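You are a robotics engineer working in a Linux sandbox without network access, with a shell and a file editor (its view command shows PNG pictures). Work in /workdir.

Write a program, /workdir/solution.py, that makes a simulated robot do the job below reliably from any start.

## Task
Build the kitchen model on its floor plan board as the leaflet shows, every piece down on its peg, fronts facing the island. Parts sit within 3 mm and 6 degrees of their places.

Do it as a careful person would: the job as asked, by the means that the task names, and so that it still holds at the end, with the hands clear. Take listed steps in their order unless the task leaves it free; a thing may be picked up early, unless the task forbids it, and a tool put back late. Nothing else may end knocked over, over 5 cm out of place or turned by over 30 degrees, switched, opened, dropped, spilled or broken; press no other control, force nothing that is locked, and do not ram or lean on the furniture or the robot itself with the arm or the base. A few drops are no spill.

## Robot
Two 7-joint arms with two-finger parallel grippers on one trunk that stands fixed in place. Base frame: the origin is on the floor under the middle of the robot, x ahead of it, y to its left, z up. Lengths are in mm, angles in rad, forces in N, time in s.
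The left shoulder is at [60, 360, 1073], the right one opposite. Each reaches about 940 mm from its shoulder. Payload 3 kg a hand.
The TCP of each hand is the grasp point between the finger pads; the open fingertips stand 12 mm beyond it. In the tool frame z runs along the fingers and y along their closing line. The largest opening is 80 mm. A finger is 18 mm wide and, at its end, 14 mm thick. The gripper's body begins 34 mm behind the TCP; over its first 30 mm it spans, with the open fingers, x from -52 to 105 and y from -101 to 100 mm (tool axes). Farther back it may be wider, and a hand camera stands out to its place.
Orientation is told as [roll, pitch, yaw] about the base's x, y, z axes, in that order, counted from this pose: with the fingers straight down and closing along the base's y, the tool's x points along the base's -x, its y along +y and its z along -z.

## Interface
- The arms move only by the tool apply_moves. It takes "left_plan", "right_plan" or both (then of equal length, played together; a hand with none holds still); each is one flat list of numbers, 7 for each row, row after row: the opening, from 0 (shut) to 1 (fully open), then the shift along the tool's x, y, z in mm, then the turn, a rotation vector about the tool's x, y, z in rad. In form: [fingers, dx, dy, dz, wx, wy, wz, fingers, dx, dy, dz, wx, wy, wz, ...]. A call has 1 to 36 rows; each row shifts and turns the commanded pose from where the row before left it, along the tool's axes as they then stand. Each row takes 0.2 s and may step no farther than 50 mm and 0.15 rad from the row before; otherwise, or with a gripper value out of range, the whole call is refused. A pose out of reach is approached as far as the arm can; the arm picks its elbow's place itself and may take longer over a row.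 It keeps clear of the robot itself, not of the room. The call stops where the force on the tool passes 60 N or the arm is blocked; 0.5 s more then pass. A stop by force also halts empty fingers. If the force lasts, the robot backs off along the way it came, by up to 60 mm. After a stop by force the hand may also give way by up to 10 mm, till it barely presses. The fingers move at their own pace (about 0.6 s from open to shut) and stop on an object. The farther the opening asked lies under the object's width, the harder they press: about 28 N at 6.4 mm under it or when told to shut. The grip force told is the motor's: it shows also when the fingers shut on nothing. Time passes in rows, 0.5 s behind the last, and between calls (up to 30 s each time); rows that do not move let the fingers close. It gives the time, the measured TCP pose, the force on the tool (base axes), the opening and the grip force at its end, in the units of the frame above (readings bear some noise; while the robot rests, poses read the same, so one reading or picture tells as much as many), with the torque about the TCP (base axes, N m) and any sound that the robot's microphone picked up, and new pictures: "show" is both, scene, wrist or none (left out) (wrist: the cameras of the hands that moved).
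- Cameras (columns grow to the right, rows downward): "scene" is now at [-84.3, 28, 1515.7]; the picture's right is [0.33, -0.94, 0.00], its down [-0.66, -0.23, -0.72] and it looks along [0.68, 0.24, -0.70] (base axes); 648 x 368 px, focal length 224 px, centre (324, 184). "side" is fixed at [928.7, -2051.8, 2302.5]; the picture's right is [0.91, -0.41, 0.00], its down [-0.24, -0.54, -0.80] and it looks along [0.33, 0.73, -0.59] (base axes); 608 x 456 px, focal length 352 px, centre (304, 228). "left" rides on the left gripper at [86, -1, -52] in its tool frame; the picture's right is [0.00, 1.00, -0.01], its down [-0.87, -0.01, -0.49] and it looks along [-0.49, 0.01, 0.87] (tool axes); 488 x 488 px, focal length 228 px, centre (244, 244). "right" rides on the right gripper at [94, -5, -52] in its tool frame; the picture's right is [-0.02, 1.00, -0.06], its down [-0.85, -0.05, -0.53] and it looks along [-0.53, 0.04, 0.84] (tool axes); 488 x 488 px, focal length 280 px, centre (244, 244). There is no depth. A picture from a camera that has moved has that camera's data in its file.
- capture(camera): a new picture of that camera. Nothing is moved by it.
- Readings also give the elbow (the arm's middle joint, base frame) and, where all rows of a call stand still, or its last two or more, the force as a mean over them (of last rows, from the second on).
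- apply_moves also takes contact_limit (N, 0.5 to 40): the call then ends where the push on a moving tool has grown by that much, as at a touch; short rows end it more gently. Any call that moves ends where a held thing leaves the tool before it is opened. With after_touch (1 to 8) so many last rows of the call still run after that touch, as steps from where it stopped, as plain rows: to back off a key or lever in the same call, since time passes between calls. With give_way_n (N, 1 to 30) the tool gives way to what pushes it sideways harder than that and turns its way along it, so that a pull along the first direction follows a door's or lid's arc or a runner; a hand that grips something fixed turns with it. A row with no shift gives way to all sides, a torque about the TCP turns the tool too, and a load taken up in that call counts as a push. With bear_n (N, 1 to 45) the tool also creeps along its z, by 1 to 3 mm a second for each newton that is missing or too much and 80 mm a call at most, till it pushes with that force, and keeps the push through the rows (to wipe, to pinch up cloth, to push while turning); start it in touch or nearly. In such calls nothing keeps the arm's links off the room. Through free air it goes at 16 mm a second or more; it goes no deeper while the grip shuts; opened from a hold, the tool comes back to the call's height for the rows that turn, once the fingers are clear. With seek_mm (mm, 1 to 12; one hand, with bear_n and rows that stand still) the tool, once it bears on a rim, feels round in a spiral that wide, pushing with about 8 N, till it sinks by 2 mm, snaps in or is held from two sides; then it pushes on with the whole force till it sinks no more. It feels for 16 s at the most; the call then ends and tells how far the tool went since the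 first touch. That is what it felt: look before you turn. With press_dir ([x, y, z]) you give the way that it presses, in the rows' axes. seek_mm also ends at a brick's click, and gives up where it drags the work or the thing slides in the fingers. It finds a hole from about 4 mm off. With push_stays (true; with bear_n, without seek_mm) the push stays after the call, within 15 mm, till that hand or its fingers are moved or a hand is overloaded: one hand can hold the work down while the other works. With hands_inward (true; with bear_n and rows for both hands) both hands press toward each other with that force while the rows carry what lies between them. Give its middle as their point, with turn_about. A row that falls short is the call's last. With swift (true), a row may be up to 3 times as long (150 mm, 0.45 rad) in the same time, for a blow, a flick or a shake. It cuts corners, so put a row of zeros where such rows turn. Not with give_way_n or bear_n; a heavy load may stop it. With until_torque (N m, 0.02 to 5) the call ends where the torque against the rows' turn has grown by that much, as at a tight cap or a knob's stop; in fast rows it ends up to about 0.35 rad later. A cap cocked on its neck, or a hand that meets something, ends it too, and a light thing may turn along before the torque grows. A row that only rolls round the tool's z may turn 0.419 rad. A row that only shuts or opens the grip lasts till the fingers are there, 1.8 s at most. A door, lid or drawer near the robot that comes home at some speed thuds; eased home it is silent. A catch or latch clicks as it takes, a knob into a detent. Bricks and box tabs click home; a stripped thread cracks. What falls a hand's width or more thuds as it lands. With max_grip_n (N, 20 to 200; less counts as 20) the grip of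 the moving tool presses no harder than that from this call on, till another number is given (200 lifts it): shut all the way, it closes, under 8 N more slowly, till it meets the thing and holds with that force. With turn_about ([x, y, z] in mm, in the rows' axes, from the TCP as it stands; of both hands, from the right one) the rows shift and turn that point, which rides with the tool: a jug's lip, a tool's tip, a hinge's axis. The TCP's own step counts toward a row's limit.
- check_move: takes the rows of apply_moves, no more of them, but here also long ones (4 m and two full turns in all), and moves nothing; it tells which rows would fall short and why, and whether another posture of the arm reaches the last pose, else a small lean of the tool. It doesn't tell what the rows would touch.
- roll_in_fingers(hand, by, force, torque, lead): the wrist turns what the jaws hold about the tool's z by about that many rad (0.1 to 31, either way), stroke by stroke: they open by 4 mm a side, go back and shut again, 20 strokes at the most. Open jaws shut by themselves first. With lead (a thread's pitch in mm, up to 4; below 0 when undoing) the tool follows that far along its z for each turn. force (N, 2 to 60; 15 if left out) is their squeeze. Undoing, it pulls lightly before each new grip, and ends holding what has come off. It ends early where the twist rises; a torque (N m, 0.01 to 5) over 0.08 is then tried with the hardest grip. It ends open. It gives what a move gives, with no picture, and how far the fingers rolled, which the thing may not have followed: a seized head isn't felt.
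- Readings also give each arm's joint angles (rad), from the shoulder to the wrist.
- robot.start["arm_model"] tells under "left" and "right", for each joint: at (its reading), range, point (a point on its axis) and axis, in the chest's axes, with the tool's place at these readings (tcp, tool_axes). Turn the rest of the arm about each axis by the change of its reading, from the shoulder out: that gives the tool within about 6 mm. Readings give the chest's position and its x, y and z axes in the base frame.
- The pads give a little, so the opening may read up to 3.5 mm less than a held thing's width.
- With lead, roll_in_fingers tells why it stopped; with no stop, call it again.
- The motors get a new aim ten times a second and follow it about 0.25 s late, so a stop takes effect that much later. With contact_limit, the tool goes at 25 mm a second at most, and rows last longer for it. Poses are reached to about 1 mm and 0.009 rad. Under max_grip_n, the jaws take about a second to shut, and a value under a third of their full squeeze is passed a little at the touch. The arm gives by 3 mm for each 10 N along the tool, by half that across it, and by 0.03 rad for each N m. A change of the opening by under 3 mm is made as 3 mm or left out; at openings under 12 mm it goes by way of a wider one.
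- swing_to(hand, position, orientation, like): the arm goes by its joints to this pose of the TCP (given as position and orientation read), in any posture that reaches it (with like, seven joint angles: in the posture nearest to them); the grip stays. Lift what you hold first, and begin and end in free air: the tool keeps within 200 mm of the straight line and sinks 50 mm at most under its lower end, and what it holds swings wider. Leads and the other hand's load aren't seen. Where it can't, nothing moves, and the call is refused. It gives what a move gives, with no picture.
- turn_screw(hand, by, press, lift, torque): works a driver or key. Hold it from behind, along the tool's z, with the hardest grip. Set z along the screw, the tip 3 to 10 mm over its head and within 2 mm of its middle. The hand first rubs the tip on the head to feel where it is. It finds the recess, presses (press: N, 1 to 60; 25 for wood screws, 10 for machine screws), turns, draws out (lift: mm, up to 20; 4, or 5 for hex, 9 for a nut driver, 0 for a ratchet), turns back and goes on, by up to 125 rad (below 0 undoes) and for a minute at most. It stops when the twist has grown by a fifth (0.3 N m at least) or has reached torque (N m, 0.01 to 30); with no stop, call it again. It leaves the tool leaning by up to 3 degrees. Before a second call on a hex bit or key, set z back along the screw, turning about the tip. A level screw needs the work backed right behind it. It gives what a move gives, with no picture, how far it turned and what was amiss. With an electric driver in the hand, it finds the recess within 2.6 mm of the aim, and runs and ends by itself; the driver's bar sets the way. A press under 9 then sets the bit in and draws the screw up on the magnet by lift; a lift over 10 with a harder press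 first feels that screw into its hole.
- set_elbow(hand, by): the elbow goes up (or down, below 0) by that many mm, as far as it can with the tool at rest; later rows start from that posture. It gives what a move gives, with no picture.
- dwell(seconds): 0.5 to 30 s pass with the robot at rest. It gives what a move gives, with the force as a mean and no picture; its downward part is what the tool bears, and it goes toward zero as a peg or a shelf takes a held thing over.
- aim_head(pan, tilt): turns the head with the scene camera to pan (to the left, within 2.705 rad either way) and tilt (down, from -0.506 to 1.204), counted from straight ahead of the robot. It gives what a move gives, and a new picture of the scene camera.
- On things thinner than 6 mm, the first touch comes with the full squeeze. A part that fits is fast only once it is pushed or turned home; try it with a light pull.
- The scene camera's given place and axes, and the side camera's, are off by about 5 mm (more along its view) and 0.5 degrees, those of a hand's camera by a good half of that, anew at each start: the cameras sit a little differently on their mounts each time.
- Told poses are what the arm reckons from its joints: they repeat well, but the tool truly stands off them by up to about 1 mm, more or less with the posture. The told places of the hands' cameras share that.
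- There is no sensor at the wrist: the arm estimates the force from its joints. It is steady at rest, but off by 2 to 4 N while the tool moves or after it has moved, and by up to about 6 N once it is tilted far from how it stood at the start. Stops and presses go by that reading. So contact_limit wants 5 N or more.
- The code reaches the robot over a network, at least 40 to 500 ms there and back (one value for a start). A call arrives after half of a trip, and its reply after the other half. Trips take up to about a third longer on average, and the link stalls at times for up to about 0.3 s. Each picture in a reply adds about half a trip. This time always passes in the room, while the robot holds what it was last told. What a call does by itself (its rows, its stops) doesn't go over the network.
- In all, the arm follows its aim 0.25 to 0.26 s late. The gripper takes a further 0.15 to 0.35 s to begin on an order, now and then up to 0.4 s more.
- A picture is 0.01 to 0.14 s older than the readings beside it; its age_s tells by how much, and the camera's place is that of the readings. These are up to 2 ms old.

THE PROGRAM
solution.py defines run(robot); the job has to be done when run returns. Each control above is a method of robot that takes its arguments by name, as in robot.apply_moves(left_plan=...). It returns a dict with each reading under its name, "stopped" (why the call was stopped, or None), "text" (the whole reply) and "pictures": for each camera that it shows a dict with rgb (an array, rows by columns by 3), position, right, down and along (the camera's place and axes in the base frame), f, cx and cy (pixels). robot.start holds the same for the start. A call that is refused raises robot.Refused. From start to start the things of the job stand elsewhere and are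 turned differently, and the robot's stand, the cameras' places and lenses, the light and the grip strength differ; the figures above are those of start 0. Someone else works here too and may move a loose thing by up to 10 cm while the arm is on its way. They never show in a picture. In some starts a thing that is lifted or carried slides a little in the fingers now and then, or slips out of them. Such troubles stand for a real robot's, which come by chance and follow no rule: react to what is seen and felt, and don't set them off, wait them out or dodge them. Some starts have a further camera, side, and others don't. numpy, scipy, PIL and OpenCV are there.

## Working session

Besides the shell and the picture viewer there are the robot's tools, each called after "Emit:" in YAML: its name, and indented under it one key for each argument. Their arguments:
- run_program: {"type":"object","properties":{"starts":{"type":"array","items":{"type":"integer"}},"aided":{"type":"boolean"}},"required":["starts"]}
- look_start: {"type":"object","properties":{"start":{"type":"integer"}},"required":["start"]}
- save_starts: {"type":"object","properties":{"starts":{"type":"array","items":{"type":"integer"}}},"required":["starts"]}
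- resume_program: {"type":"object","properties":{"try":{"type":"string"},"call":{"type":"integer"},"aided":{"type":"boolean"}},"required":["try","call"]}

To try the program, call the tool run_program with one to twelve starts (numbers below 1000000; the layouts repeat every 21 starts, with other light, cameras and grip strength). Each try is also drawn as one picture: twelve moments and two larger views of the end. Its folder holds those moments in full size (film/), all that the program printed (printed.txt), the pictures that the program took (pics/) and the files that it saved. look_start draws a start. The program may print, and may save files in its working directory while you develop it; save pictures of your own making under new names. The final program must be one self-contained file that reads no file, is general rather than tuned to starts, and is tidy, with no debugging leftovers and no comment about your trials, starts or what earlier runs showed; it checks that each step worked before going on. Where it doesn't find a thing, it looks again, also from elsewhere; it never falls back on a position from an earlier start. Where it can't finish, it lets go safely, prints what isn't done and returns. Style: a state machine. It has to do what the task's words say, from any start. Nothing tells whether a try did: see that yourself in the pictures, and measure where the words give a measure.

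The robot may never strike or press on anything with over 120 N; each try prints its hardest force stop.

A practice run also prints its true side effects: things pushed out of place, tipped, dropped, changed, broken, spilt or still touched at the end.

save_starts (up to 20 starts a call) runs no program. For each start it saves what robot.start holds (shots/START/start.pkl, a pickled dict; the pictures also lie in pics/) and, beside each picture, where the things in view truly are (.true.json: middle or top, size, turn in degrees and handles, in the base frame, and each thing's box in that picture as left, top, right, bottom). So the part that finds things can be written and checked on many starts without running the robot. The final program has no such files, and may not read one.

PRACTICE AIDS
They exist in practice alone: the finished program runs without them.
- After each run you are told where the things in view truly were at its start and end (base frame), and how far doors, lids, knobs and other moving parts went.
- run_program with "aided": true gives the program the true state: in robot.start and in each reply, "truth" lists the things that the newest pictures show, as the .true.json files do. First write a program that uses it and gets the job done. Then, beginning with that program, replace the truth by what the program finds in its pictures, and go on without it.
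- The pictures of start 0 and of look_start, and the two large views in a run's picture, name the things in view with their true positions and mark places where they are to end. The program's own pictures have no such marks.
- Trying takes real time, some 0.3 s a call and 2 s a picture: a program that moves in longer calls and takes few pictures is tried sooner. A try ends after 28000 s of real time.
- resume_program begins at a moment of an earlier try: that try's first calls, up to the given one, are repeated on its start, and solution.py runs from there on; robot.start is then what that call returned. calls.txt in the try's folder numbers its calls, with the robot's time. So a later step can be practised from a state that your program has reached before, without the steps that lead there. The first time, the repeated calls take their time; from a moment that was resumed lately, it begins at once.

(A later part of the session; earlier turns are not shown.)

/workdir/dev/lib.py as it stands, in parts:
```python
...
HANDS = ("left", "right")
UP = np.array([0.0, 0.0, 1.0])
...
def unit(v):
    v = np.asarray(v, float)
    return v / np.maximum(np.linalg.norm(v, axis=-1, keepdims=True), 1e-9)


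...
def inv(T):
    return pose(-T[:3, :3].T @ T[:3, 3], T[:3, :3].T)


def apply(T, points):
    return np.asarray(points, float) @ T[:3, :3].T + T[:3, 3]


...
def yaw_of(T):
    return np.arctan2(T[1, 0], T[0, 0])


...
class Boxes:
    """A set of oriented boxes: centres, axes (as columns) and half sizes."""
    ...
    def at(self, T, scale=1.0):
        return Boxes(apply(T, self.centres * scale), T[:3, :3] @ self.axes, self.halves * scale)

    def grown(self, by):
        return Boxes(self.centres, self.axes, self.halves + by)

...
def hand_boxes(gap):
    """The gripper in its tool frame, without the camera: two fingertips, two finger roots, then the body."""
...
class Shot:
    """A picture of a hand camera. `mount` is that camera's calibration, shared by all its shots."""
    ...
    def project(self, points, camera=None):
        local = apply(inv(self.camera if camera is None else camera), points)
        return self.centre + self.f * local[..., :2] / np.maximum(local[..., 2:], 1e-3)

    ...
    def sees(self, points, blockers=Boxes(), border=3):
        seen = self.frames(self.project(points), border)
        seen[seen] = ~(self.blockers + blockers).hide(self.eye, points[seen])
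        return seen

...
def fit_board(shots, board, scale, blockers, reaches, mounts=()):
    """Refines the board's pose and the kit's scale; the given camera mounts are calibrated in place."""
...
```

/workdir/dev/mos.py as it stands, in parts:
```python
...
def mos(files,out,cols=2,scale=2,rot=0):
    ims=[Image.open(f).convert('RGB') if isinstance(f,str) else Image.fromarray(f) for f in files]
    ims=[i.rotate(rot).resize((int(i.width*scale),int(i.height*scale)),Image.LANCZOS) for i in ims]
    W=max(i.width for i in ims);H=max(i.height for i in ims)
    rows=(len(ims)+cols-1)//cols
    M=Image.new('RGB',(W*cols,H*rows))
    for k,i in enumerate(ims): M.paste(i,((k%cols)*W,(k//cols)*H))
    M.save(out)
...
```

```bash
cd /workdir/dev; cat src/40_arm.py collect.py; cat viz.py mos.py tr.py ld.py build.sh
```

```text
# ---------------------------------------------------------------- arms

UPPER_ARM, FOREARM, WRIST_OFFSET, HAND_LENGTH = 326.6, 392.8, 88.0, 207.0
SPAN = (222.0, 714.0)           # shoulder to wrist, folded and stretched
TWIST = 2.72                    # usable turn of the last joint to either side of its middle
FULL_GAP = 80.0


class Trouble(Exception):
    """A step didn't go as planned."""


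class Arm:
    """One arm: its readings, its commanded pose, its reach and the room that it takes."""

    def __init__(self, robot, hand):
        self.robot, self.hand = robot, hand
        self.side = 1.0 if hand == "left" else -1.0
        model = robot.start["arm_model"][hand]
        self.read(robot.start)
        self.shoulder = np.array(model["point"][0]) + self.tool[:3, 3] - model["tcp"]
        self.aim, self.opening = self.tool, self.gap
        self.mount = np.zeros(6)
        self.lens = inv(self.tool) @ Shot(self.picture(), self.mount, self.tool, Boxes()).told

    def read(self, reply):
        R = Rotation.from_euler("xyz", reply[self.hand + "_orientation"]).as_matrix() @ FINGERS_DOWN
        self.tool = pose(reply[self.hand + "_position"], R)
        self.gap = reply[self.hand + "_finger_gap"]
        self.force = np.array(reply[self.hand + "_wrist_force"])
        self.elbow = np.array(reply[self.hand + "_elbow"])
        self.stopped, self.text = reply["stopped"], reply["text"]

    def picture(self):
        return self.robot.capture(camera=self.hand)["pictures"][self.hand]

    def shoot(self):
        return Shot(self.picture(), self.mount, self.tool, hand_boxes(self.gap)[:5].grown(2.5).at(self.tool))

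    def preview(self, tool, like):
        """A shot without a picture of its own, to tell what the camera would see from that tool pose."""
        camera = tool @ self.lens
        picture = dict(rgb=like.rgb, position=camera[:3, 3], right=camera[:3, 0], down=camera[:3, 1],
                       along=camera[:3, 2], f=like.f, cx=like.centre[0], cy=like.centre[1])
        return Shot(picture, self.mount, tool, hand_boxes(FULL_GAP)[:5].grown(2.5).at(tool))

    def follow(self, waypoints, pace=45.0, turn=0.14, opening=None, rest=1, **options):
        """Moves through the waypoints at that pace per row; tells whether the move ran without a stop."""
        if opening is not None:
            self.opening = float(np.clip(opening, 0, FULL_GAP))
        steps, at = [], self.aim
        for target in waypoints:
            distance, angle = apart(at, target)
            count = int(np.ceil(max(distance / pace, angle / turn) - 1e-4))
            steps += [between(at, target, (i + 1) / count) for i in range(count)]
            at = target
        steps += [at] * max(rest, not steps)
        for first in range(0, len(steps), 36):
            rows = []
            for step in steps[first:first + 36]:
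                change = inv(self.aim) @ step
                rows += [self.opening / FULL_GAP, *change[:3, 3], *rotvec(change[:3, :3])]
                self.aim = step
            self.read(self.robot.apply_moves(**{self.hand + "_plan": [float(v) for v in rows]}, **options))
            distance, angle = apart(self.aim, self.tool)
            if self.stopped or distance > 8 or angle > 0.08:
                self.aim = self.tool
                return False
        return True

    def wrist(self, tools):
        """Where the hand hangs from the wrist, and the way from there to the wrist's middle."""
        along = tools[..., :3, 2]
        root = tools[..., :3, 3] - HAND_LENGTH * along
        back = self.shoulder - root
        return root, unit(back - along * np.sum(back * along, -1, keepdims=True))

    def span(self, tools):
        root, way = self.wrist(tools)
        return np.linalg.norm(root + WRIST_OFFSET * way - self.shoulder, axis=-1)

    def lean_and_heading(self, tools):
        """Splits orientations into a lean off the plumb line and a heading within the last joint's range."""
        along, across = tools[..., :3, 2], tools[..., :3, 0]
        level = -across[..., :2] - along[..., :2] * (across[..., 2:] / np.maximum(1 - along[..., 2:], 1e-6))
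        middle = self.easy_heading(tools)
        heading = middle + wrap(np.arctan2(level[..., 1], level[..., 0]) - middle)
        return unit(np.cross(-UP, along)) * np.arccos(np.clip(-along[..., 2:], -1, 1)), heading

    def easy_heading(self, tools):
        out = tools[..., :3, 3] - HAND_LENGTH * tools[..., :3, 2] - self.shoulder
        return np.arctan2(out[..., 1], out[..., 0]) - self.side * np.pi / 4

    def twist(self, tools):
        return np.abs(self.lean_and_heading(tools)[1] - self.easy_heading(tools))

    def reaches(self, tools, spare=0.0):
        span = self.span(tools)
        return (span > SPAN[0] + spare) & (span < SPAN[1] - spare) & (self.twist(tools) < TWIST)

    def within_reach(self, tool):
        """The pose, shifted level towards or away from the shoulder as far as the arm needs."""
        for _ in range(4):
            span = self.span(tool)
            excess = span - np.clip(span, SPAN[0] + 1, SPAN[1] - 1)
            if abs(excess) < 0.2:
                break
            tool = shifted(tool, -excess * unit((self.wrist(tool)[0] - self.shoulder) * [1, 1, 0]))
        return tool

    def confirms(self, waypoints):
        """Asks the robot whether it can follow the waypoints from where it stands."""
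        keep = np.unique(np.linspace(0, len(waypoints) - 1, min(36, len(waypoints))).round().astype(int))
        rows, at = [], self.aim
        for i in keep:
            change = inv(at) @ waypoints[i]
            rows += [self.opening / FULL_GAP, *change[:3, 3], *rotvec(change[:3, :3])]
            at = waypoints[i]
        try:
            return "fall short" not in self.robot.check_move(**{self.hand + "_plan": [float(v) for v in rows]})["text"]
        except self.robot.Refused:
            return False

    def body(self, gap):
        """The hand with its camera and bracket, in the tool frame."""
        camera = Boxes.spanning((-14, 14, -14, 14, -27, 1)).at(self.lens)
        bracket = Boxes.spanning((30, self.lens[0, 3], -12, 12, -100, self.lens[2, 3] - 16))
        return hand_boxes(gap) + camera + bracket

    def wrist_box(self, tool):
        root, way = self.wrist(tool)
        frame = pose(root, np.array([way, np.cross(tool[:3, 2], way), tool[:3, 2]]).T)
        return Boxes.spanning((30, 170, 56 * self.side, -125 * self.side, -70, 55)).at(frame)

    def sweep(self, start, goal, step=30.0):
        """Poses from start to goal that turn the hand the way round that its last joint allows."""
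        (lean0, heading0), (lean1, heading1) = self.lean_and_heading(start), self.lean_and_heading(goal)
        travel = goal[:3, 3] - start[:3, 3]
        turn = np.hypot(heading1 - heading0, np.linalg.norm(lean1 - lean0))
        count = max(1, int(np.ceil(max(np.linalg.norm(travel) / step, turn / 0.125))))
        return [pose(start[:3, 3] + k * travel,
                     rot(lean0 + k * (lean1 - lean0)) @ rot_z(heading0 + k * (heading1 - heading0)) @ FINGERS_DOWN)
                for k in np.arange(1, count + 1) / count]

    def clearance(self, tool, body, obstacles):
        return (body.at(tool) + self.wrist_box(tool)).gap(obstacles, 30.0)

    def route(self, start, goal, body, obstacles, margin=14.0):
        """The lowest way from start to goal that keeps the body clear, or None."""
        ends = [(end, self.clearance(end, body, obstacles)) for end in (start, goal)]

        def clear(tool):
            need = min([margin] + [room - 1.5 + 0.1 * apart(end, tool)[0] for end, room in ends])
            return self.clearance(tool, body, obstacles) >= need

        floor = max(start[2, 3], goal[2, 3])
        for rise, pull in ((0, 0), (25, 0), (50, 0), (80, 0), (110, 0), (140, 0), (30, 90), (80, 90), (140, 90),
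                           (80, 180), (140, 180), (220, 0), (220, 120), (320, 0), (400, 100)):
            corners = [shifted(end, (floor + rise - end[2, 3]) * UP) for end in (start, goal)]
            if pull:
                corners[1:1] = [shifted(corner, [-pull, 0, 0]) for corner in corners]
            corners = [start] + [self.within_reach(corner) for corner in corners] + [goal]
            way = [self.within_reach(tool) for a, b in zip(corners, corners[1:])
                   if max(apart(a, b)) > 0.01 for tool in self.sweep(a, b, 42.0)][:-1] + [goal]
            if all(clear(tool) for tool in way[::-1]) and all(
                    clear(between(a, b, 0.5)) for a, b in zip([start] + way, way)):
                return way
        return None
import pickle,sys,time
LEAF=Boxes.spanning((0,200,-470,-40,0,300)).at(pose((95,0,0),rot([0,.25,0])))
ROOM=Boxes.spanning((-1500,1500,480,700,-700,1500),(-310,310,-480,480,-40,0),(-200,900,-900,-540,-40,320),(370,900,-900,480,-40,320))+LEAF
def run(robot):
    sys.stdout=open('log.txt','w')
    arms={h:Arm(robot,h) for h in HANDS}
    TR={}
    shots=[]
    def snap(a,tag):
        r=robot.capture(camera=a.hand)
        for t in r['truth']: TR[t['name']+str([round(c/15) for c in t['centre']] if 'stool' in t['name'] else '')]=t
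        s=Shot(r['pictures'][a.hand],a.mount,a.tool,hand_boxes(a.gap)[:5].grown(2.5).at(a.tool))
        shots.append(s); log.append(dict(h=a.hand,pic=r['pictures'][a.hand],tool=a.tool,tag=tag,truth=r['truth']))
        print(a.hand,tag,a.tool[:3,3],a.elbow,a.stopped,a.text.split('\n')[0],[l for l in a.text.split('\n') if a.hand+'_joint' in l],a.twist(a.tool))
        return s
    log=[]
    like={}
    for a in arms.values(): a.follow([shifted(a.aim,(1140-a.aim[2,3])*UP),pose((380,a.side*330,1140),FINGERS_DOWN)])
    for a,views in ((arms['left'],((380,330,0),(520,330,-.7))),(arms['right'],((380,-100,0),(560,-120,.7)))):
        for x,y,hd in views:
            a.follow(a.sweep(a.aim,pose((x,y,1140),rot_z(hd)@rot([0,.15 if hd==0 else 0,0])@FINGERS_DOWN),45)); like[a.hand]=snap(a,'over')
    G=max((guess_board(sh,740) for sh in shots),key=lambda g:g[0])
    mounts=[a.mount for a in arms.values()]
    B,sc=fit_board(shots,G[1],G[2],Boxes(),(6,4))
    B,sc=fit_board(shots,B,sc,Boxes(),(4,3,2,1.5),mounts)
    T=guess_table(shots,B)
    T,_=fit_pose(shots,TABLE,T,1,LEAF.at(T),[20,20,0,0,0,.05],(6,4,3))
    print(B[:3,3],sc,T[:3,3],yaw_of(T),agreement(shots,TABLE,T,1,LEAF.at(T),3))
    room=ROOM.at(T)+Boxes.spanning((-310,310,-480,480,0,135)).at(T)
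    cells=level_grid((-285,-455),(310,480),57,20).reshape(-1,3)
    cells=apply(T,cells[(cells[:,0]<100)|(cells[:,1]>-40)])
    onb=np.linalg.norm(cells[:,:2]-B[:2,3],axis=1)<120
    C=[]
    for i,a in enumerate(arms.values()):
        body=a.body(80)
        for x,y,hd in itertools.product((-290,-200,-100,0,100,200),range(-400,401,100),np.arange(8)*np.pi/4):
            for z in (200,340):
                t=T@pose((x,y,z),rot_z(hd)@FINGERS_DOWN)
                if y*a.side>=-100 and t[0,3]>300 and a.reaches(t,10) and a.clearance(t,body,room)>20:
                    pv=a.preview(t,like[a.hand]); d=pv.eye-cells
                    q=pv.sees(cells,LEAF.at(T),25)*np.clip(320/np.linalg.norm(d,axis=1),0,1)**3
                    az=np.arctan2(d[:,1],d[:,0])[:,None]-np.arange(4)*np.pi/2-np.pi/4
                    w=q[:,None]*np.clip(np.cos(az)*np.minimum(1,np.hypot(d[:,0],d[:,1])/120)[:,None]/.75,0,1)
                    C.append((a,t,np.concatenate([w.ravel(),w[onb].ravel()*(i==0),w[onb].ravel()*(i==1)])))
                    break
    W=np.array([c[2] for c in C]);have=np.zeros(W.shape[1]);chosen=[]
    for k in range(22):
        g=np.maximum(W-have,0).sum(1);j=g.argmax();have=np.maximum(have,W[j]);chosen.append(C[j]);print('gain',g[j])
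    for a in arms.values():
        other=arms['left' if a.hand=='right' else 'right']
        other.follow(other.route(other.aim,pose((330,other.side*370,1300),FINGERS_DOWN),other.body(80),room))
        todo=[t for b,t,_ in chosen if b is a]
        while todo:
            t=todo.pop(int(np.argmin([len(a.sweep(a.aim,t,45)) for t in todo])))
            way=a.route(a.aim,t,a.body(80),room)
            if way is None or not a.confirms(way): print('no way',t[:3,3],way is None); continue
            if not a.follow(way): print('SHORT',apart(a.tool,t))
            snap(a,'survey')
    pickle.dump(dict(log=log,truth=TR,table=T,board=B,scale=sc,start={k:v for k,v in robot.start.items() if k!='pictures'}),open('log.pkl','wb'))
    sys.stdout.flush()
from lib import *
def draw(shot,things,k=2,im=None,blockers=Boxes()):
    if im is None: im=cv2.resize(shot.rgb,None,fx=k,fy=k,interpolation=cv2.INTER_CUBIC)
    for t in things:
        shape,T,scale=t[:3]
        _,_,px,_=outline_in(shot,shape,T,scale,blockers)
        for u,v in (px+.5)*k-.5: cv2.circle(im,(int(round(u)),int(round(v))),1 if k>1 else 0,(0,255,0),-1)
        if len(t)>3 and len(px):
            u,v=px.mean(0)*k; cv2.putText(im,t[3],(int(u),int(v)),0,.4,(255,0,255))
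    return im
import sys,numpy as np
from PIL import Image
def mos(files,out,cols=2,scale=2,rot=0):
    ims=[Image.open(f).convert('RGB') if isinstance(f,str) else Image.fromarray(f) for f in files]
    ims=[i.rotate(rot).resize((int(i.width*scale),int(i.height*scale)),Image.LANCZOS) for i in ims]
    W=max(i.width for i in ims);H=max(i.height for i in ims)
    rows=(len(ims)+cols-1)//cols
    M=Image.new('RGB',(W*cols,H*rows))
    for k,i in enumerate(ims): M.paste(i,((k%cols)*W,(k//cols)*H))
    M.save(out)
if __name__=='__main__':
    mos(sys.argv[5:],sys.argv[1],int(sys.argv[2]),float(sys.argv[3]),int(sys.argv[4]))
import json,glob,pickle
def truth(s):
    T={}
    for f in sorted(glob.glob(f'/workdir/shots/{s}/pics/*.true.json')):
        for t in json.load(open(f))['things']:
            T[t['name']]=t
    return T
def start(s): return pickle.load(open(f'/workdir/shots/{s}/start.pkl','rb'))
import json,numpy as np,cv2
def load(path):
    c=json.load(open(path+'.json')); c={k:(np.array(v) if isinstance(v,list) else v) for k,v in c.items()}
    c['rgb']=cv2.imread(path+'.png')[...,::-1].copy(); return c
def proj(c,P):
    W=P-c['position'];z=W@c['along']
    return c['cx']-.5+c['f']*(W@c['right'])/z,c['cy']-.5+c['f']*(W@c['down'])/z
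#!/bin/sh
cd /workdir/dev; cat src/*.py > lib.py
```

```bash
cd /workdir; grep -n -B2 -A2 SHORT runs/008_start4/log.txt runs/009_start17/log.txt | cut -c1-330; grep -c "no way" runs/00[789]*/log.txt; ls start0/pics; ls runs/008_start4
```

```text
runs/008_start4/log.txt-33-left survey [420.7 414.3 940.8] [  41.1  317.  1396.1] None t: 36.7 ['left_joint angles: [-0.48, -0.353, 0.363, 2.803, 0.195, 0.681, 0.585]'] 1.5121378283503102
runs/008_start4/log.txt-34-left survey [620.1 431.9 941.2] [ 204.1  405.9 1363. ] None t: 39.4 ['left_joint angles: [-0.527, 0.236, 0.407, 2.147, -0.131, 0.784, 1.625]'] 2.319528244837448
runs/008_start4/log.txt:35:SHORT (np.float64(24.56760745038458), np.float64(1.1446994579844096))
runs/008_start4/log.txt-36-left survey [697.4 431.1 946.9] [ 250.2  488.  1306. ] stopped in row 30 (left hand): the arm was blocked (forearm on something outside); the commanded pose is now the measured one t: 47.6 ['left_joint angles: [-0.873, 0.59, 0.873, 1.822, -0.552, 0.976, -1.672]'] 1.2290903020780397
runs/008_start4/log.txt-37-left survey [737.6 241.2 941.4] [ 320.   450.  1250.1] None t: 51.1 ['left_joint angles: [-0.59, 0.843, 1.002, 1.576, -0.759, 1.148, -2.466]'] 2.0931691565465553
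runs/008_start4/log.txt-38-left survey [547.5 123.5 941.5] [ 255.  454. 1318.] None t: 54.6 ['left_joint angles: [-0.833, 0.63, 1.353, 2.182, -0.777, 0.967, -2.857]'] 2.598632684555602
runs/008_start4/log.txt:39:SHORT (np.float64(36.73564714892823), np.float64(0.017783499632847078))
runs/008_start4/log.txt-40-left survey [465.  188.3 941.6] [ 170.1  496.  1348.9] stopped in row 5 (left hand): the arm was blocked (forearm on something outside); the commanded pose is now the measured one t: 57.3 ['left_joint angles: [-1.372, 0.559, 1.745, 2.531, -0.764, 0.869, -2.896]'] 2.6579232502519172
runs/008_start4/log.txt-41-left survey [457.1  15.1 941.3] [ 242.1  385.9 1343. ] None t: 59.7 ['left_joint angles: [-0.595, 0.49, 1.34, 2.253, -0.637, 0.874, -2.679]'] 2.3368110498701755
--
runs/009_start17/log.txt-35-left survey [825.1 223.1 929.5] [ 369.  368. 1177.] None t: 40.7 ['left_joint angles: [-0.202, 1.047, 0.721, 0.993, -0.639, 1.295, -2.772]'] 2.2200756352087847
runs/009_start17/log.txt-36-left survey [829.  323.4 929.6] [ 360.1  406.9 1192. ] None t: 43.2 ['left_joint angles: [-0.319, 0.986, 0.644, 1.066, -0.559, 1.25, -2.129]'] 1.5645358442528772
runs/009_start17/log.txt:37:SHORT (np.float64(241.1719001752223), np.float64(0.6226721918222726))
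runs/009_start17/log.txt-38-left survey [770.1 319.9 928.4] [ 322.1  436.2 1252. ] stopped in row 3 (left hand): the arm was blocked; the commanded pose is now the measured one t: 44.7 ['left_joint angles: [-0.48, 0.787, 0.714, 1.475, -0.555, 1.087, -2.211]'] 1.717413745672049
runs/009_start17/log.txt-39-left survey [514.8 -64.5 931.4] [ 303.9  333.  1288.8] None t: 48.5 ['left_joint angles: [-0.192, 0.703, 1.077, 1.883, -0.737, 1.016, -2.756]'] 2.4260978028454065
runs/007_start14/log.txt:0
runs/008_start0/log.txt:0
runs/008_start1/log.txt:0
runs/008_start10/log.txt:0
runs/008_start2/log.txt:0
runs/008_start3/log.txt:0
runs/008_start4/log.txt:0
runs/008_start5/log.txt:0
runs/008_start6/log.txt:0
runs/008_start7/log.txt:0
runs/008_start8/log.txt:0
runs/008_start9/log.txt:0
runs/009_start11/log.txt:0
runs/009_start12/log.txt:0
runs/009_start13/log.txt:0
runs/009_start15/log.txt:0
runs/009_start16/log.txt:0
runs/009_start17/log.txt:0
runs/009_start18/log.txt:0
runs/009_start19/log.txt:0
runs/009_start20/log.txt:0
runs/009_start21/log.txt:0
000_left.json
000_left.png
000_right.json
000_right.png
000_scene.json
000_scene.png
000_side.json
000_side.png
calls.txt
film
film.png
log.pkl
log.txt
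pics
printed.txt
solution.py
```

View /workdir/start0/pics/000_scene.png

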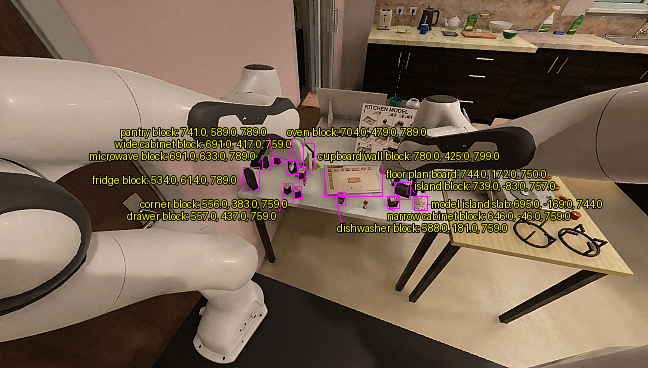

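```bash
cd /workdir/dev; cat > ds.py <<'EOF'
from lib import *
import pickle
def load(s):
    return pickle.load(open(f'/workdir/data/{s}.pkl','rb'))
SS=[*range(1,11),*range(12,22)]
EOF
python3 -c "
from ds import *
np.set_printoptions(precision=1,suppress=True)
for s in SS:
    d=load(s);T=d['table']
    sh=apply(inv(T),[60,360,1073])
    print(s,'shoulder in table',sh,'wall dist',round(480-sh[1]),'yaw',round(np.degrees(yaw_of(T)),1),'board',d['board'][:3,3],round(np.degrees(yaw_of(d['board']))), 'bt',apply(inv(T),d['board'][:3,3]),round(d['scale'],3))
for s,e in ((4,[250.2,488,1306]),(4,[170.1,496,1348.9]),(17,[322.1,436.2,1252.]),(17,[770.1,319.9,928.4])):
    print(s,apply(inv(load(s)['table']),e))
"; grep -h "blocked" ../runs/00[789]*/log.txt | cut -c1-200; cat ../runs/009_start17/printed.txt | head
```

```text
1 shoulder in table [-595.8  319.   332.9] wall dist 161 yaw 6.9 board [625.9 109.4 740.1] -80 bt [-64.    2.4   0. ] 1.055
2 shoulder in table [-668.4  210.8  353.3] wall dist 269 yaw 6.3 board [692.3 235.6 719.7] -84 bt [-53.4  18.3   0. ] 0.966
3 shoulder in table [-752.3  215.3  336.9] wall dist 265 yaw -4.2 board [716.6 113.6 736.1] -101 bt [-79.5  17.4   0. ] 1.044
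4 shoulder in table [-464.   279.7  331.5] wall dist 200 yaw 5.2 board [450.9 103.9 741.5] -83 bt [-98.  -10.9   0. ] 0.924
5 shoulder in table [-752.9  174.4  332. ] wall dist 306 yaw 0.8 board [765.1 226.9 741. ] -89 bt [-49.8  31.    0. ] 1.026
6 shoulder in table [-558.1  222.1  341.4] wall dist 258 yaw -2.9 board [519.5  83.3 731.6] -91 bt [-85.1 -30.9   0. ] 1.063
7 shoulder in table [-732.8  183.7  334.9] wall dist 296 yaw 1.2 board [673.  206.6 738.1] 17 bt [-123.    17.9    0. ] 0.979
8 shoulder in table [-742.4  177.3  334. ] wall dist 303 yaw 3.3 board [688.6 194.6 739. ] 12 bt [-124.2  -23.6    0. ] 1.017
9 shoulder in table [-491.5  329.7  325.9] wall dist 150 yaw 2.4 board [508.2  50.2 747.1] -84 bt [-56.6   1.5   0. ] 1.078
10 shoulder in table [-574.5  278.4  328.6] wall dist 202 yaw 3.3 board [583.2 101.6 744.4] -84 bt [-67.   -9.6   0. ] 0.941
12 shoulder in table [-467.9  305.9  334.9] wall dist 174 yaw 6.0 board [487.5 100.5 738.1] -82 bt [-69.8   3.3   0. ] 1.091
13 shoulder in table [-560.3  259.8  329.3] wall dist 220 yaw -0.1 board [548.1 107.7 743.7] 153 bt [-71.6   8.6   0. ] 0.951
14 shoulder in table [-760.9  185.2  344.8] wall dist 295 yaw -2.5 board [726.9 147.2 728.2] -84 bt [-85.3   1.8   0. ] 1.049
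15 shoulder in table [-456.   153.9  331.8] wall dist 326 yaw 4.6 board [468.5 247.9 741.2] -96 bt [-57.7   9.6   0. ] 1.071
16 shoulder in table [-683.7  225.3  330.6] wall dist 255 yaw 0.4 board [656.7 120.2 742.4] -88 bt [-88.4 -18.3   0. ] 0.936
17 shoulder in table [-570.1  304.7  343. ] wall dist 175 yaw -2.4 board [527.3  22.2 730. ] -84 bt [-89.  -13.2   0. ] 0.944
18 shoulder in table [-606.1  288.9  343.9] wall dist 191 yaw 5.1 board [616.  126.5 729.1] -65 bt [-72.9   7.3   0. ] 1.004
19 shoulder in table [-758.7  239.2  326.9] wall dist 241 yaw -1.1 board [719.7  85.1 746.1] -82 bt [-93.8 -22.9   0. ] 1.002
20 shoulder in table [-576.9  211.6  351.6] wall dist 268 yaw -5.7 board [525.2 118.5 721.4] -110 bt [-90.   17.4   0. ] 0.958
21 shoulder in table [-747.3  235.7  337.2] wall dist 244 yaw 7.5 board [743.3 171.  735.8] -67 bt [-94.3 -40.5   0. ] 0.968
4 [-263.   389.9  564.5]
4 [-342.   405.1  607.4]
17 [-311.4  391.8  522. ]
17 [141.1 294.4 198.4]
left survey [697.4 431.1 946.9] [ 250.2  488.  1306. ] stopped in row 30 (left hand): the arm was blocked (forearm on something outside); the commanded pose is now the measured one t: 47.6 ['left_join
left survey [465.  188.3 941.6] [ 170.1  496.  1348.9] stopped in row 5 (left hand): the arm was blocked (forearm on something outside); the commanded pose is now the measured one t: 57.3 ['left_joint
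left survey [770.1 319.9 928.4] [ 322.1  436.2 1252. ] stopped in row 3 (left hand): the arm was blocked; the commanded pose is now the measured one t: 44.7 ['left_joint angles: [-0.48, 0.787, 0.714, 
```

```bash
cd /workdir/dev; python3 -c "
from ds import *
d=load(4)
import pprint
pprint.pprint(d['start']['arm_model'],width=200)
print(d['start'].keys())
"
```

```text
{'left': {'at': [0.05899, -0.00785, 0.02775, 2.32513, 0.0007, 0.8231, 0.08727],
          'axis': [[0.0, 0.0, -1.0], [0.059, 0.9983, 0.0], [0.0078, -0.0005, -1.0], [0.0867, 0.9962, 0.0002], [-0.7313, 0.0635, 0.6791], [0.0862, 0.9963, -0.0003], [-0.001, 0.0004, 1.0]],
          'point': [[60.0, 360.0, 0.0], [60.0, 360.0, 0.0], [57.5, 360.1, 316.0], [139.7, 353.0, 316.6], [476.3, 323.8, 116.4], [476.3, 323.8, 116.4], [564.1, 316.1, 9.5]],
          'range': [[-2.86234, 2.86234], [-1.72788, 1.72788], [-2.86234, 2.86234], [0.10472, 3.03687], [-2.86234, 2.86234], [-0.57596, 3.12414], [-3.64774, 2.07694]],
          'slides': [False, False, False, False, False, False, False],
          'tcp': [564.2, 316.1, -90.5],
          'tool_axes': [[-1.0, -0.0009, -0.001], [-0.0009, 1.0, -0.0004], [0.001, -0.0004, -1.0]]},
 'right': {'at': [0.09529, 0.03229, 0.0075, 2.20418, -0.00052, 0.90513, 0.10297],
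           'axis': [[0.0, 0.0, 1.0], [-0.0952, 0.9955, 0.0], [0.0322, 0.0031, 0.9995], [-0.1028, 0.9947, 0.0002], [0.7823, 0.081, -0.6177], [-0.1031, 0.9947, -0.0002], [-0.0002, -0.0002, -1.0]],
           'point': [[60.0, -360.0, 0.0], [60.0, -360.0, 0.0], [70.2, -359.0, 315.8], [152.2, -350.6, 313.2], [503.3, -314.2, 140.9], [503.3, -314.2, 140.9], [590.8, -305.2, 33.8]],
           'range': [[-2.86234, 2.86234], [-1.72788, 1.72788], [-2.86234, 2.86234], [0.10472, 3.03687], [-2.86234, 2.86234], [-0.57596, 3.12414], [-3.64774, 2.07694]],
           'slides': [False, False, False, False, False, False, False],
           'tcp': [590.8, -305.2, -66.2],
           'tool_axes': [[-1.0, -0.0002, 0.0002], [-0.0002, 1.0, -0.0002], [-0.0002, -0.0002, -1.0]]}}
dict_keys(['stopped', 'text', 't', 'left_position', 'left_orientation', 'left_wrist_force', 'left_wrist_torque', 'left_finger_gap', 'left_grip_force', 'left_joint angles', 'left_elbow', 'right_position', 'right_orientation', 'right_wrist_force', 'right_wrist_torque', 'right_finger_gap', 'right_grip_force', 'right_joint angles', 'right_elbow', 'chest position', 'chest axes', 'head pan, tilt', 'truth', 'arm_model'])
```

```bash
cd /workdir/dev; cat >> ds.py <<'EOF'
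def calibrated(s):
    d=load(s)
    mounts={h:np.zeros(6) for h in HANDS}
    shots=[Shot(l['pic'],mounts[l['h']],l['tool'],hand_boxes(80)[:5].grown(2.5).at(l['tool'])) for l in d['log']]
    import os
    f=f'/workdir/data/cal{s}.pkl'
    if os.path.exists(f):
        B,sc,m=pickle.load(open(f,'rb'))
        for h in HANDS: mounts[h][:]=m[h]
    else:
        B,sc=fit_board(shots,d['board'],d['scale'],Boxes(),(5,4,3,2,1.5,1.5),list(mounts.values()))
        pickle.dump((B,sc,mounts),open(f,'wb'))
    d.update(shots=shots,board=B,scale=sc,mounts=mounts)
    return d
def crop(shot,c,half,size=240):
    """virtual camera looking at c, upright"""
    e=shot.eye;z=unit(c-e);x=unit(np.cross(z,UP));y=np.cross(z,x)
    u=(np.arange(size)+.5-size/2)/(size/2)*half
    P=c+u[None,:,None]*x+u[:,None,None]*y
    px=shot.project(P).astype(np.float32)
    return cv2.remap(shot.rgb,px,None,cv2.INTER_CUBIC)
EOF
cat > crops.py <<'EOF'
from ds import *
import sys
from mos import mos
name=sys.argv[1];half=float(sys.argv[2]);per=int(sys.argv[3]);ss=[int(x) for x in sys.argv[4:]] or SS
ims=[]
for s in ss:
    d=calibrated(s)
    for k,t in d['truth'].items():
        if name in k:
            c=np.array(t['centre'],float)
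            v=sorted([sh for sh in d['shots'] if sh.sees(c[None],border=50)[0]],key=lambda sh:np.linalg.norm(sh.eye-c)/sh.f)
            for sh in v[:per]:
                im=crop(sh,c,half,200);cv2.putText(im,str(s),(2,12),0,.45,(255,0,255));ims.append(im)
mos(ims[:48],'/tmp/o.png',8,1)
EOF
time python3 crops.py "island block" 60 2
```

```text
real	0m11.960s
user	0m20.225s
sys	0m0.275s
```

View /tmp/o.png

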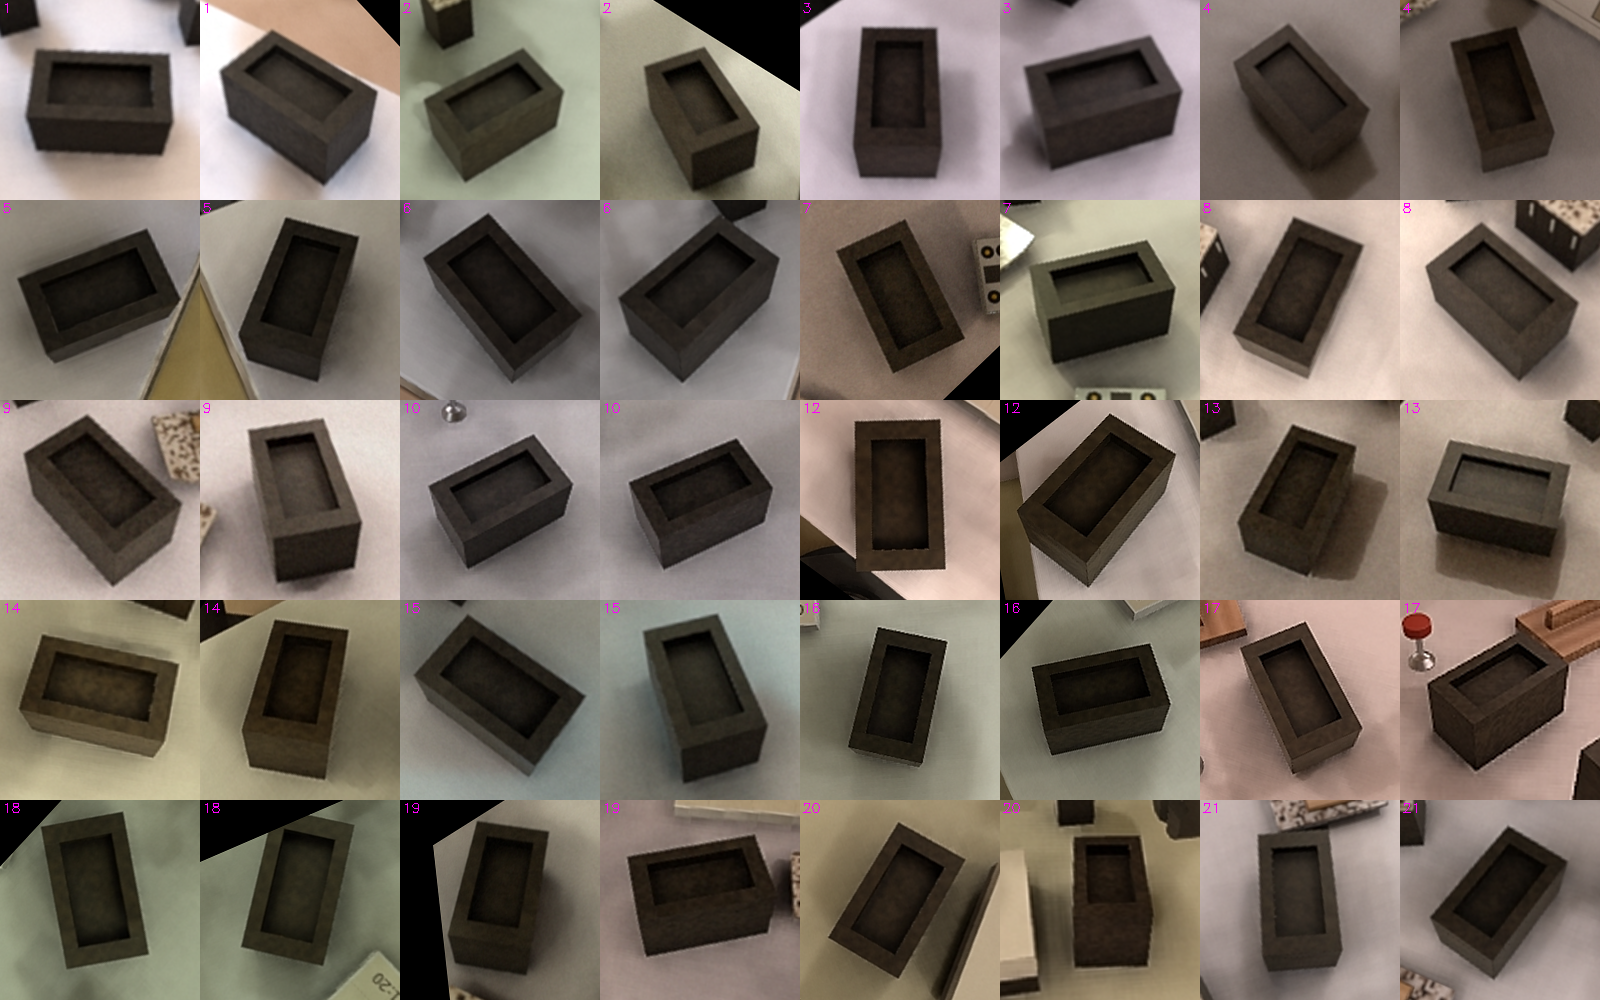

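```bash
cd /workdir/dev; python3 crops.py "slab" 60 2; cp /tmp/o.png /tmp/o1.png; python3 crops.py "wall" 85 2; python3 -c "
from ds import *
d=load(19)
for k,t in d['truth'].items(): print({a:b for a,b in t.items() if a!='box'})
"
```

```text
{'name': 'floor plan board', 'centre': [719.0, 84.0, 762.0], 'size': [269.0, 209.0, 28.0], 'yaw': -82.0, 'tilt': 0, 'foot_top_z': [748.0, 776.0]}
{'name': 'corner block', 'centre': [774.0, -191.0, 771.0], 'size': [32.0, 30.0, 46.0], 'yaw': 49.0, 'tilt': 0, 'foot_top_z': [748.0, 794.0]}
{'name': 'narrow cabinet block', 'centre': [554.0, -55.0, 771.0], 'size': [38.0, 30.0, 46.0], 'yaw': -15.0, 'tilt': 0, 'foot_top_z': [748.0, 794.0]}
{'name': 'drawer block', 'centre': [789.0, 492.0, 771.0], 'size': [26.0, 30.0, 46.0], 'yaw': -108.0, 'tilt': 0, 'foot_top_z': [748.0, 794.0]}
{'name': 'dishwasher block', 'centre': [528.0, -313.0, 771.0], 'size': [29.0, 30.0, 46.0], 'yaw': -33.0, 'tilt': 0, 'foot_top_z': [748.0, 794.0]}
{'name': 'sink block', 'centre': [630.0, 400.0, 771.0], 'size': [44.0, 30.0, 46.0], 'yaw': -49.0, 'tilt': 0, 'foot_top_z': [748.0, 794.0]}
{'name': 'wide cabinet block', 'centre': [600.0, -254.0, 771.0], 'size': [54.0, 30.0, 46.0], 'yaw': 57.0, 'tilt': 0, 'foot_top_z': [748.0, 794.0]}
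{'name': 'microwave block', 'centre': [644.0, 269.0, 802.0], 'size': [30.0, 30.0, 108.0], 'yaw': 77.0, 'tilt': 0, 'foot_top_z': [748.0, 856.0]}
{'name': 'fridge block', 'centre': [581.0, 290.0, 802.0], 'size': [52.0, 30.0, 108.0], 'yaw': 66.0, 'tilt': 0, 'foot_top_z': [748.0, 856.0]}
{'name': 'oven block', 'centre': [874.0, 187.0, 802.0], 'size': [35.0, 30.0, 108.0], 'yaw': -87.0, 'tilt': 0, 'foot_top_z': [748.0, 856.0]}
{'name': 'pantry block', 'centre': [842.0, 488.0, 802.0], 'size': [25.0, 30.0, 108.0], 'yaw': -25.0, 'tilt': 0, 'foot_top_z': [748.0, 856.0]}
{'name': 'cupboard wall block', 'centre': [917.0, 341.0, 802.0], 'size': [98.0, 30.0, 108.0], 'yaw': -106.0, 'tilt': 0, 'foot_top_z': [748.0, 856.0]}
{'name': 'island block', 'centre': [673.0, -139.0, 769.0], 'size': [76.0, 44.0, 43.0], 'yaw': -154.0, 'tilt': 0, 'foot_top_z': [748.0, 791.0]}
{'name': 'model island slab', 'centre': [765.0, -98.0, 756.0], 'size': [82.0, 57.0, 15.0], 'yaw': -170.0, 'tilt': 0, 'foot_top_z': [748.0, 763.0]}
{'name': 'hob block', 'centre': [768.0, -334.0, 752.0], 'size': [50.0, 24.0, 9.0], 'yaw': -157.0, 'tilt': 0, 'foot_top_z': [748.0, 757.0]}
{'name': 'model bowl piece', 'centre': [744.0, -232.0, 755.0], 'size': [18.0, 18.0, 15.0], 'yaw': -75.0, 'tilt': 0, 'foot_top_z': [748.0, 763.0]}
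{'name': 'model stool piece', 'centre': [538.0, 229.0, 767.0], 'size': [20.0, 20.0, 38.0], 'yaw': -148.0, 'tilt': 0, 'foot_top_z': [748.0, 786.0]}
{'name': 'model stool piece', 'centre': [779.0, 257.0, 767.0], 'size': [20.0, 20.0, 38.0], 'yaw': -134.0, 'tilt': 0, 'foot_top_z': [748.0, 786.0]}
```

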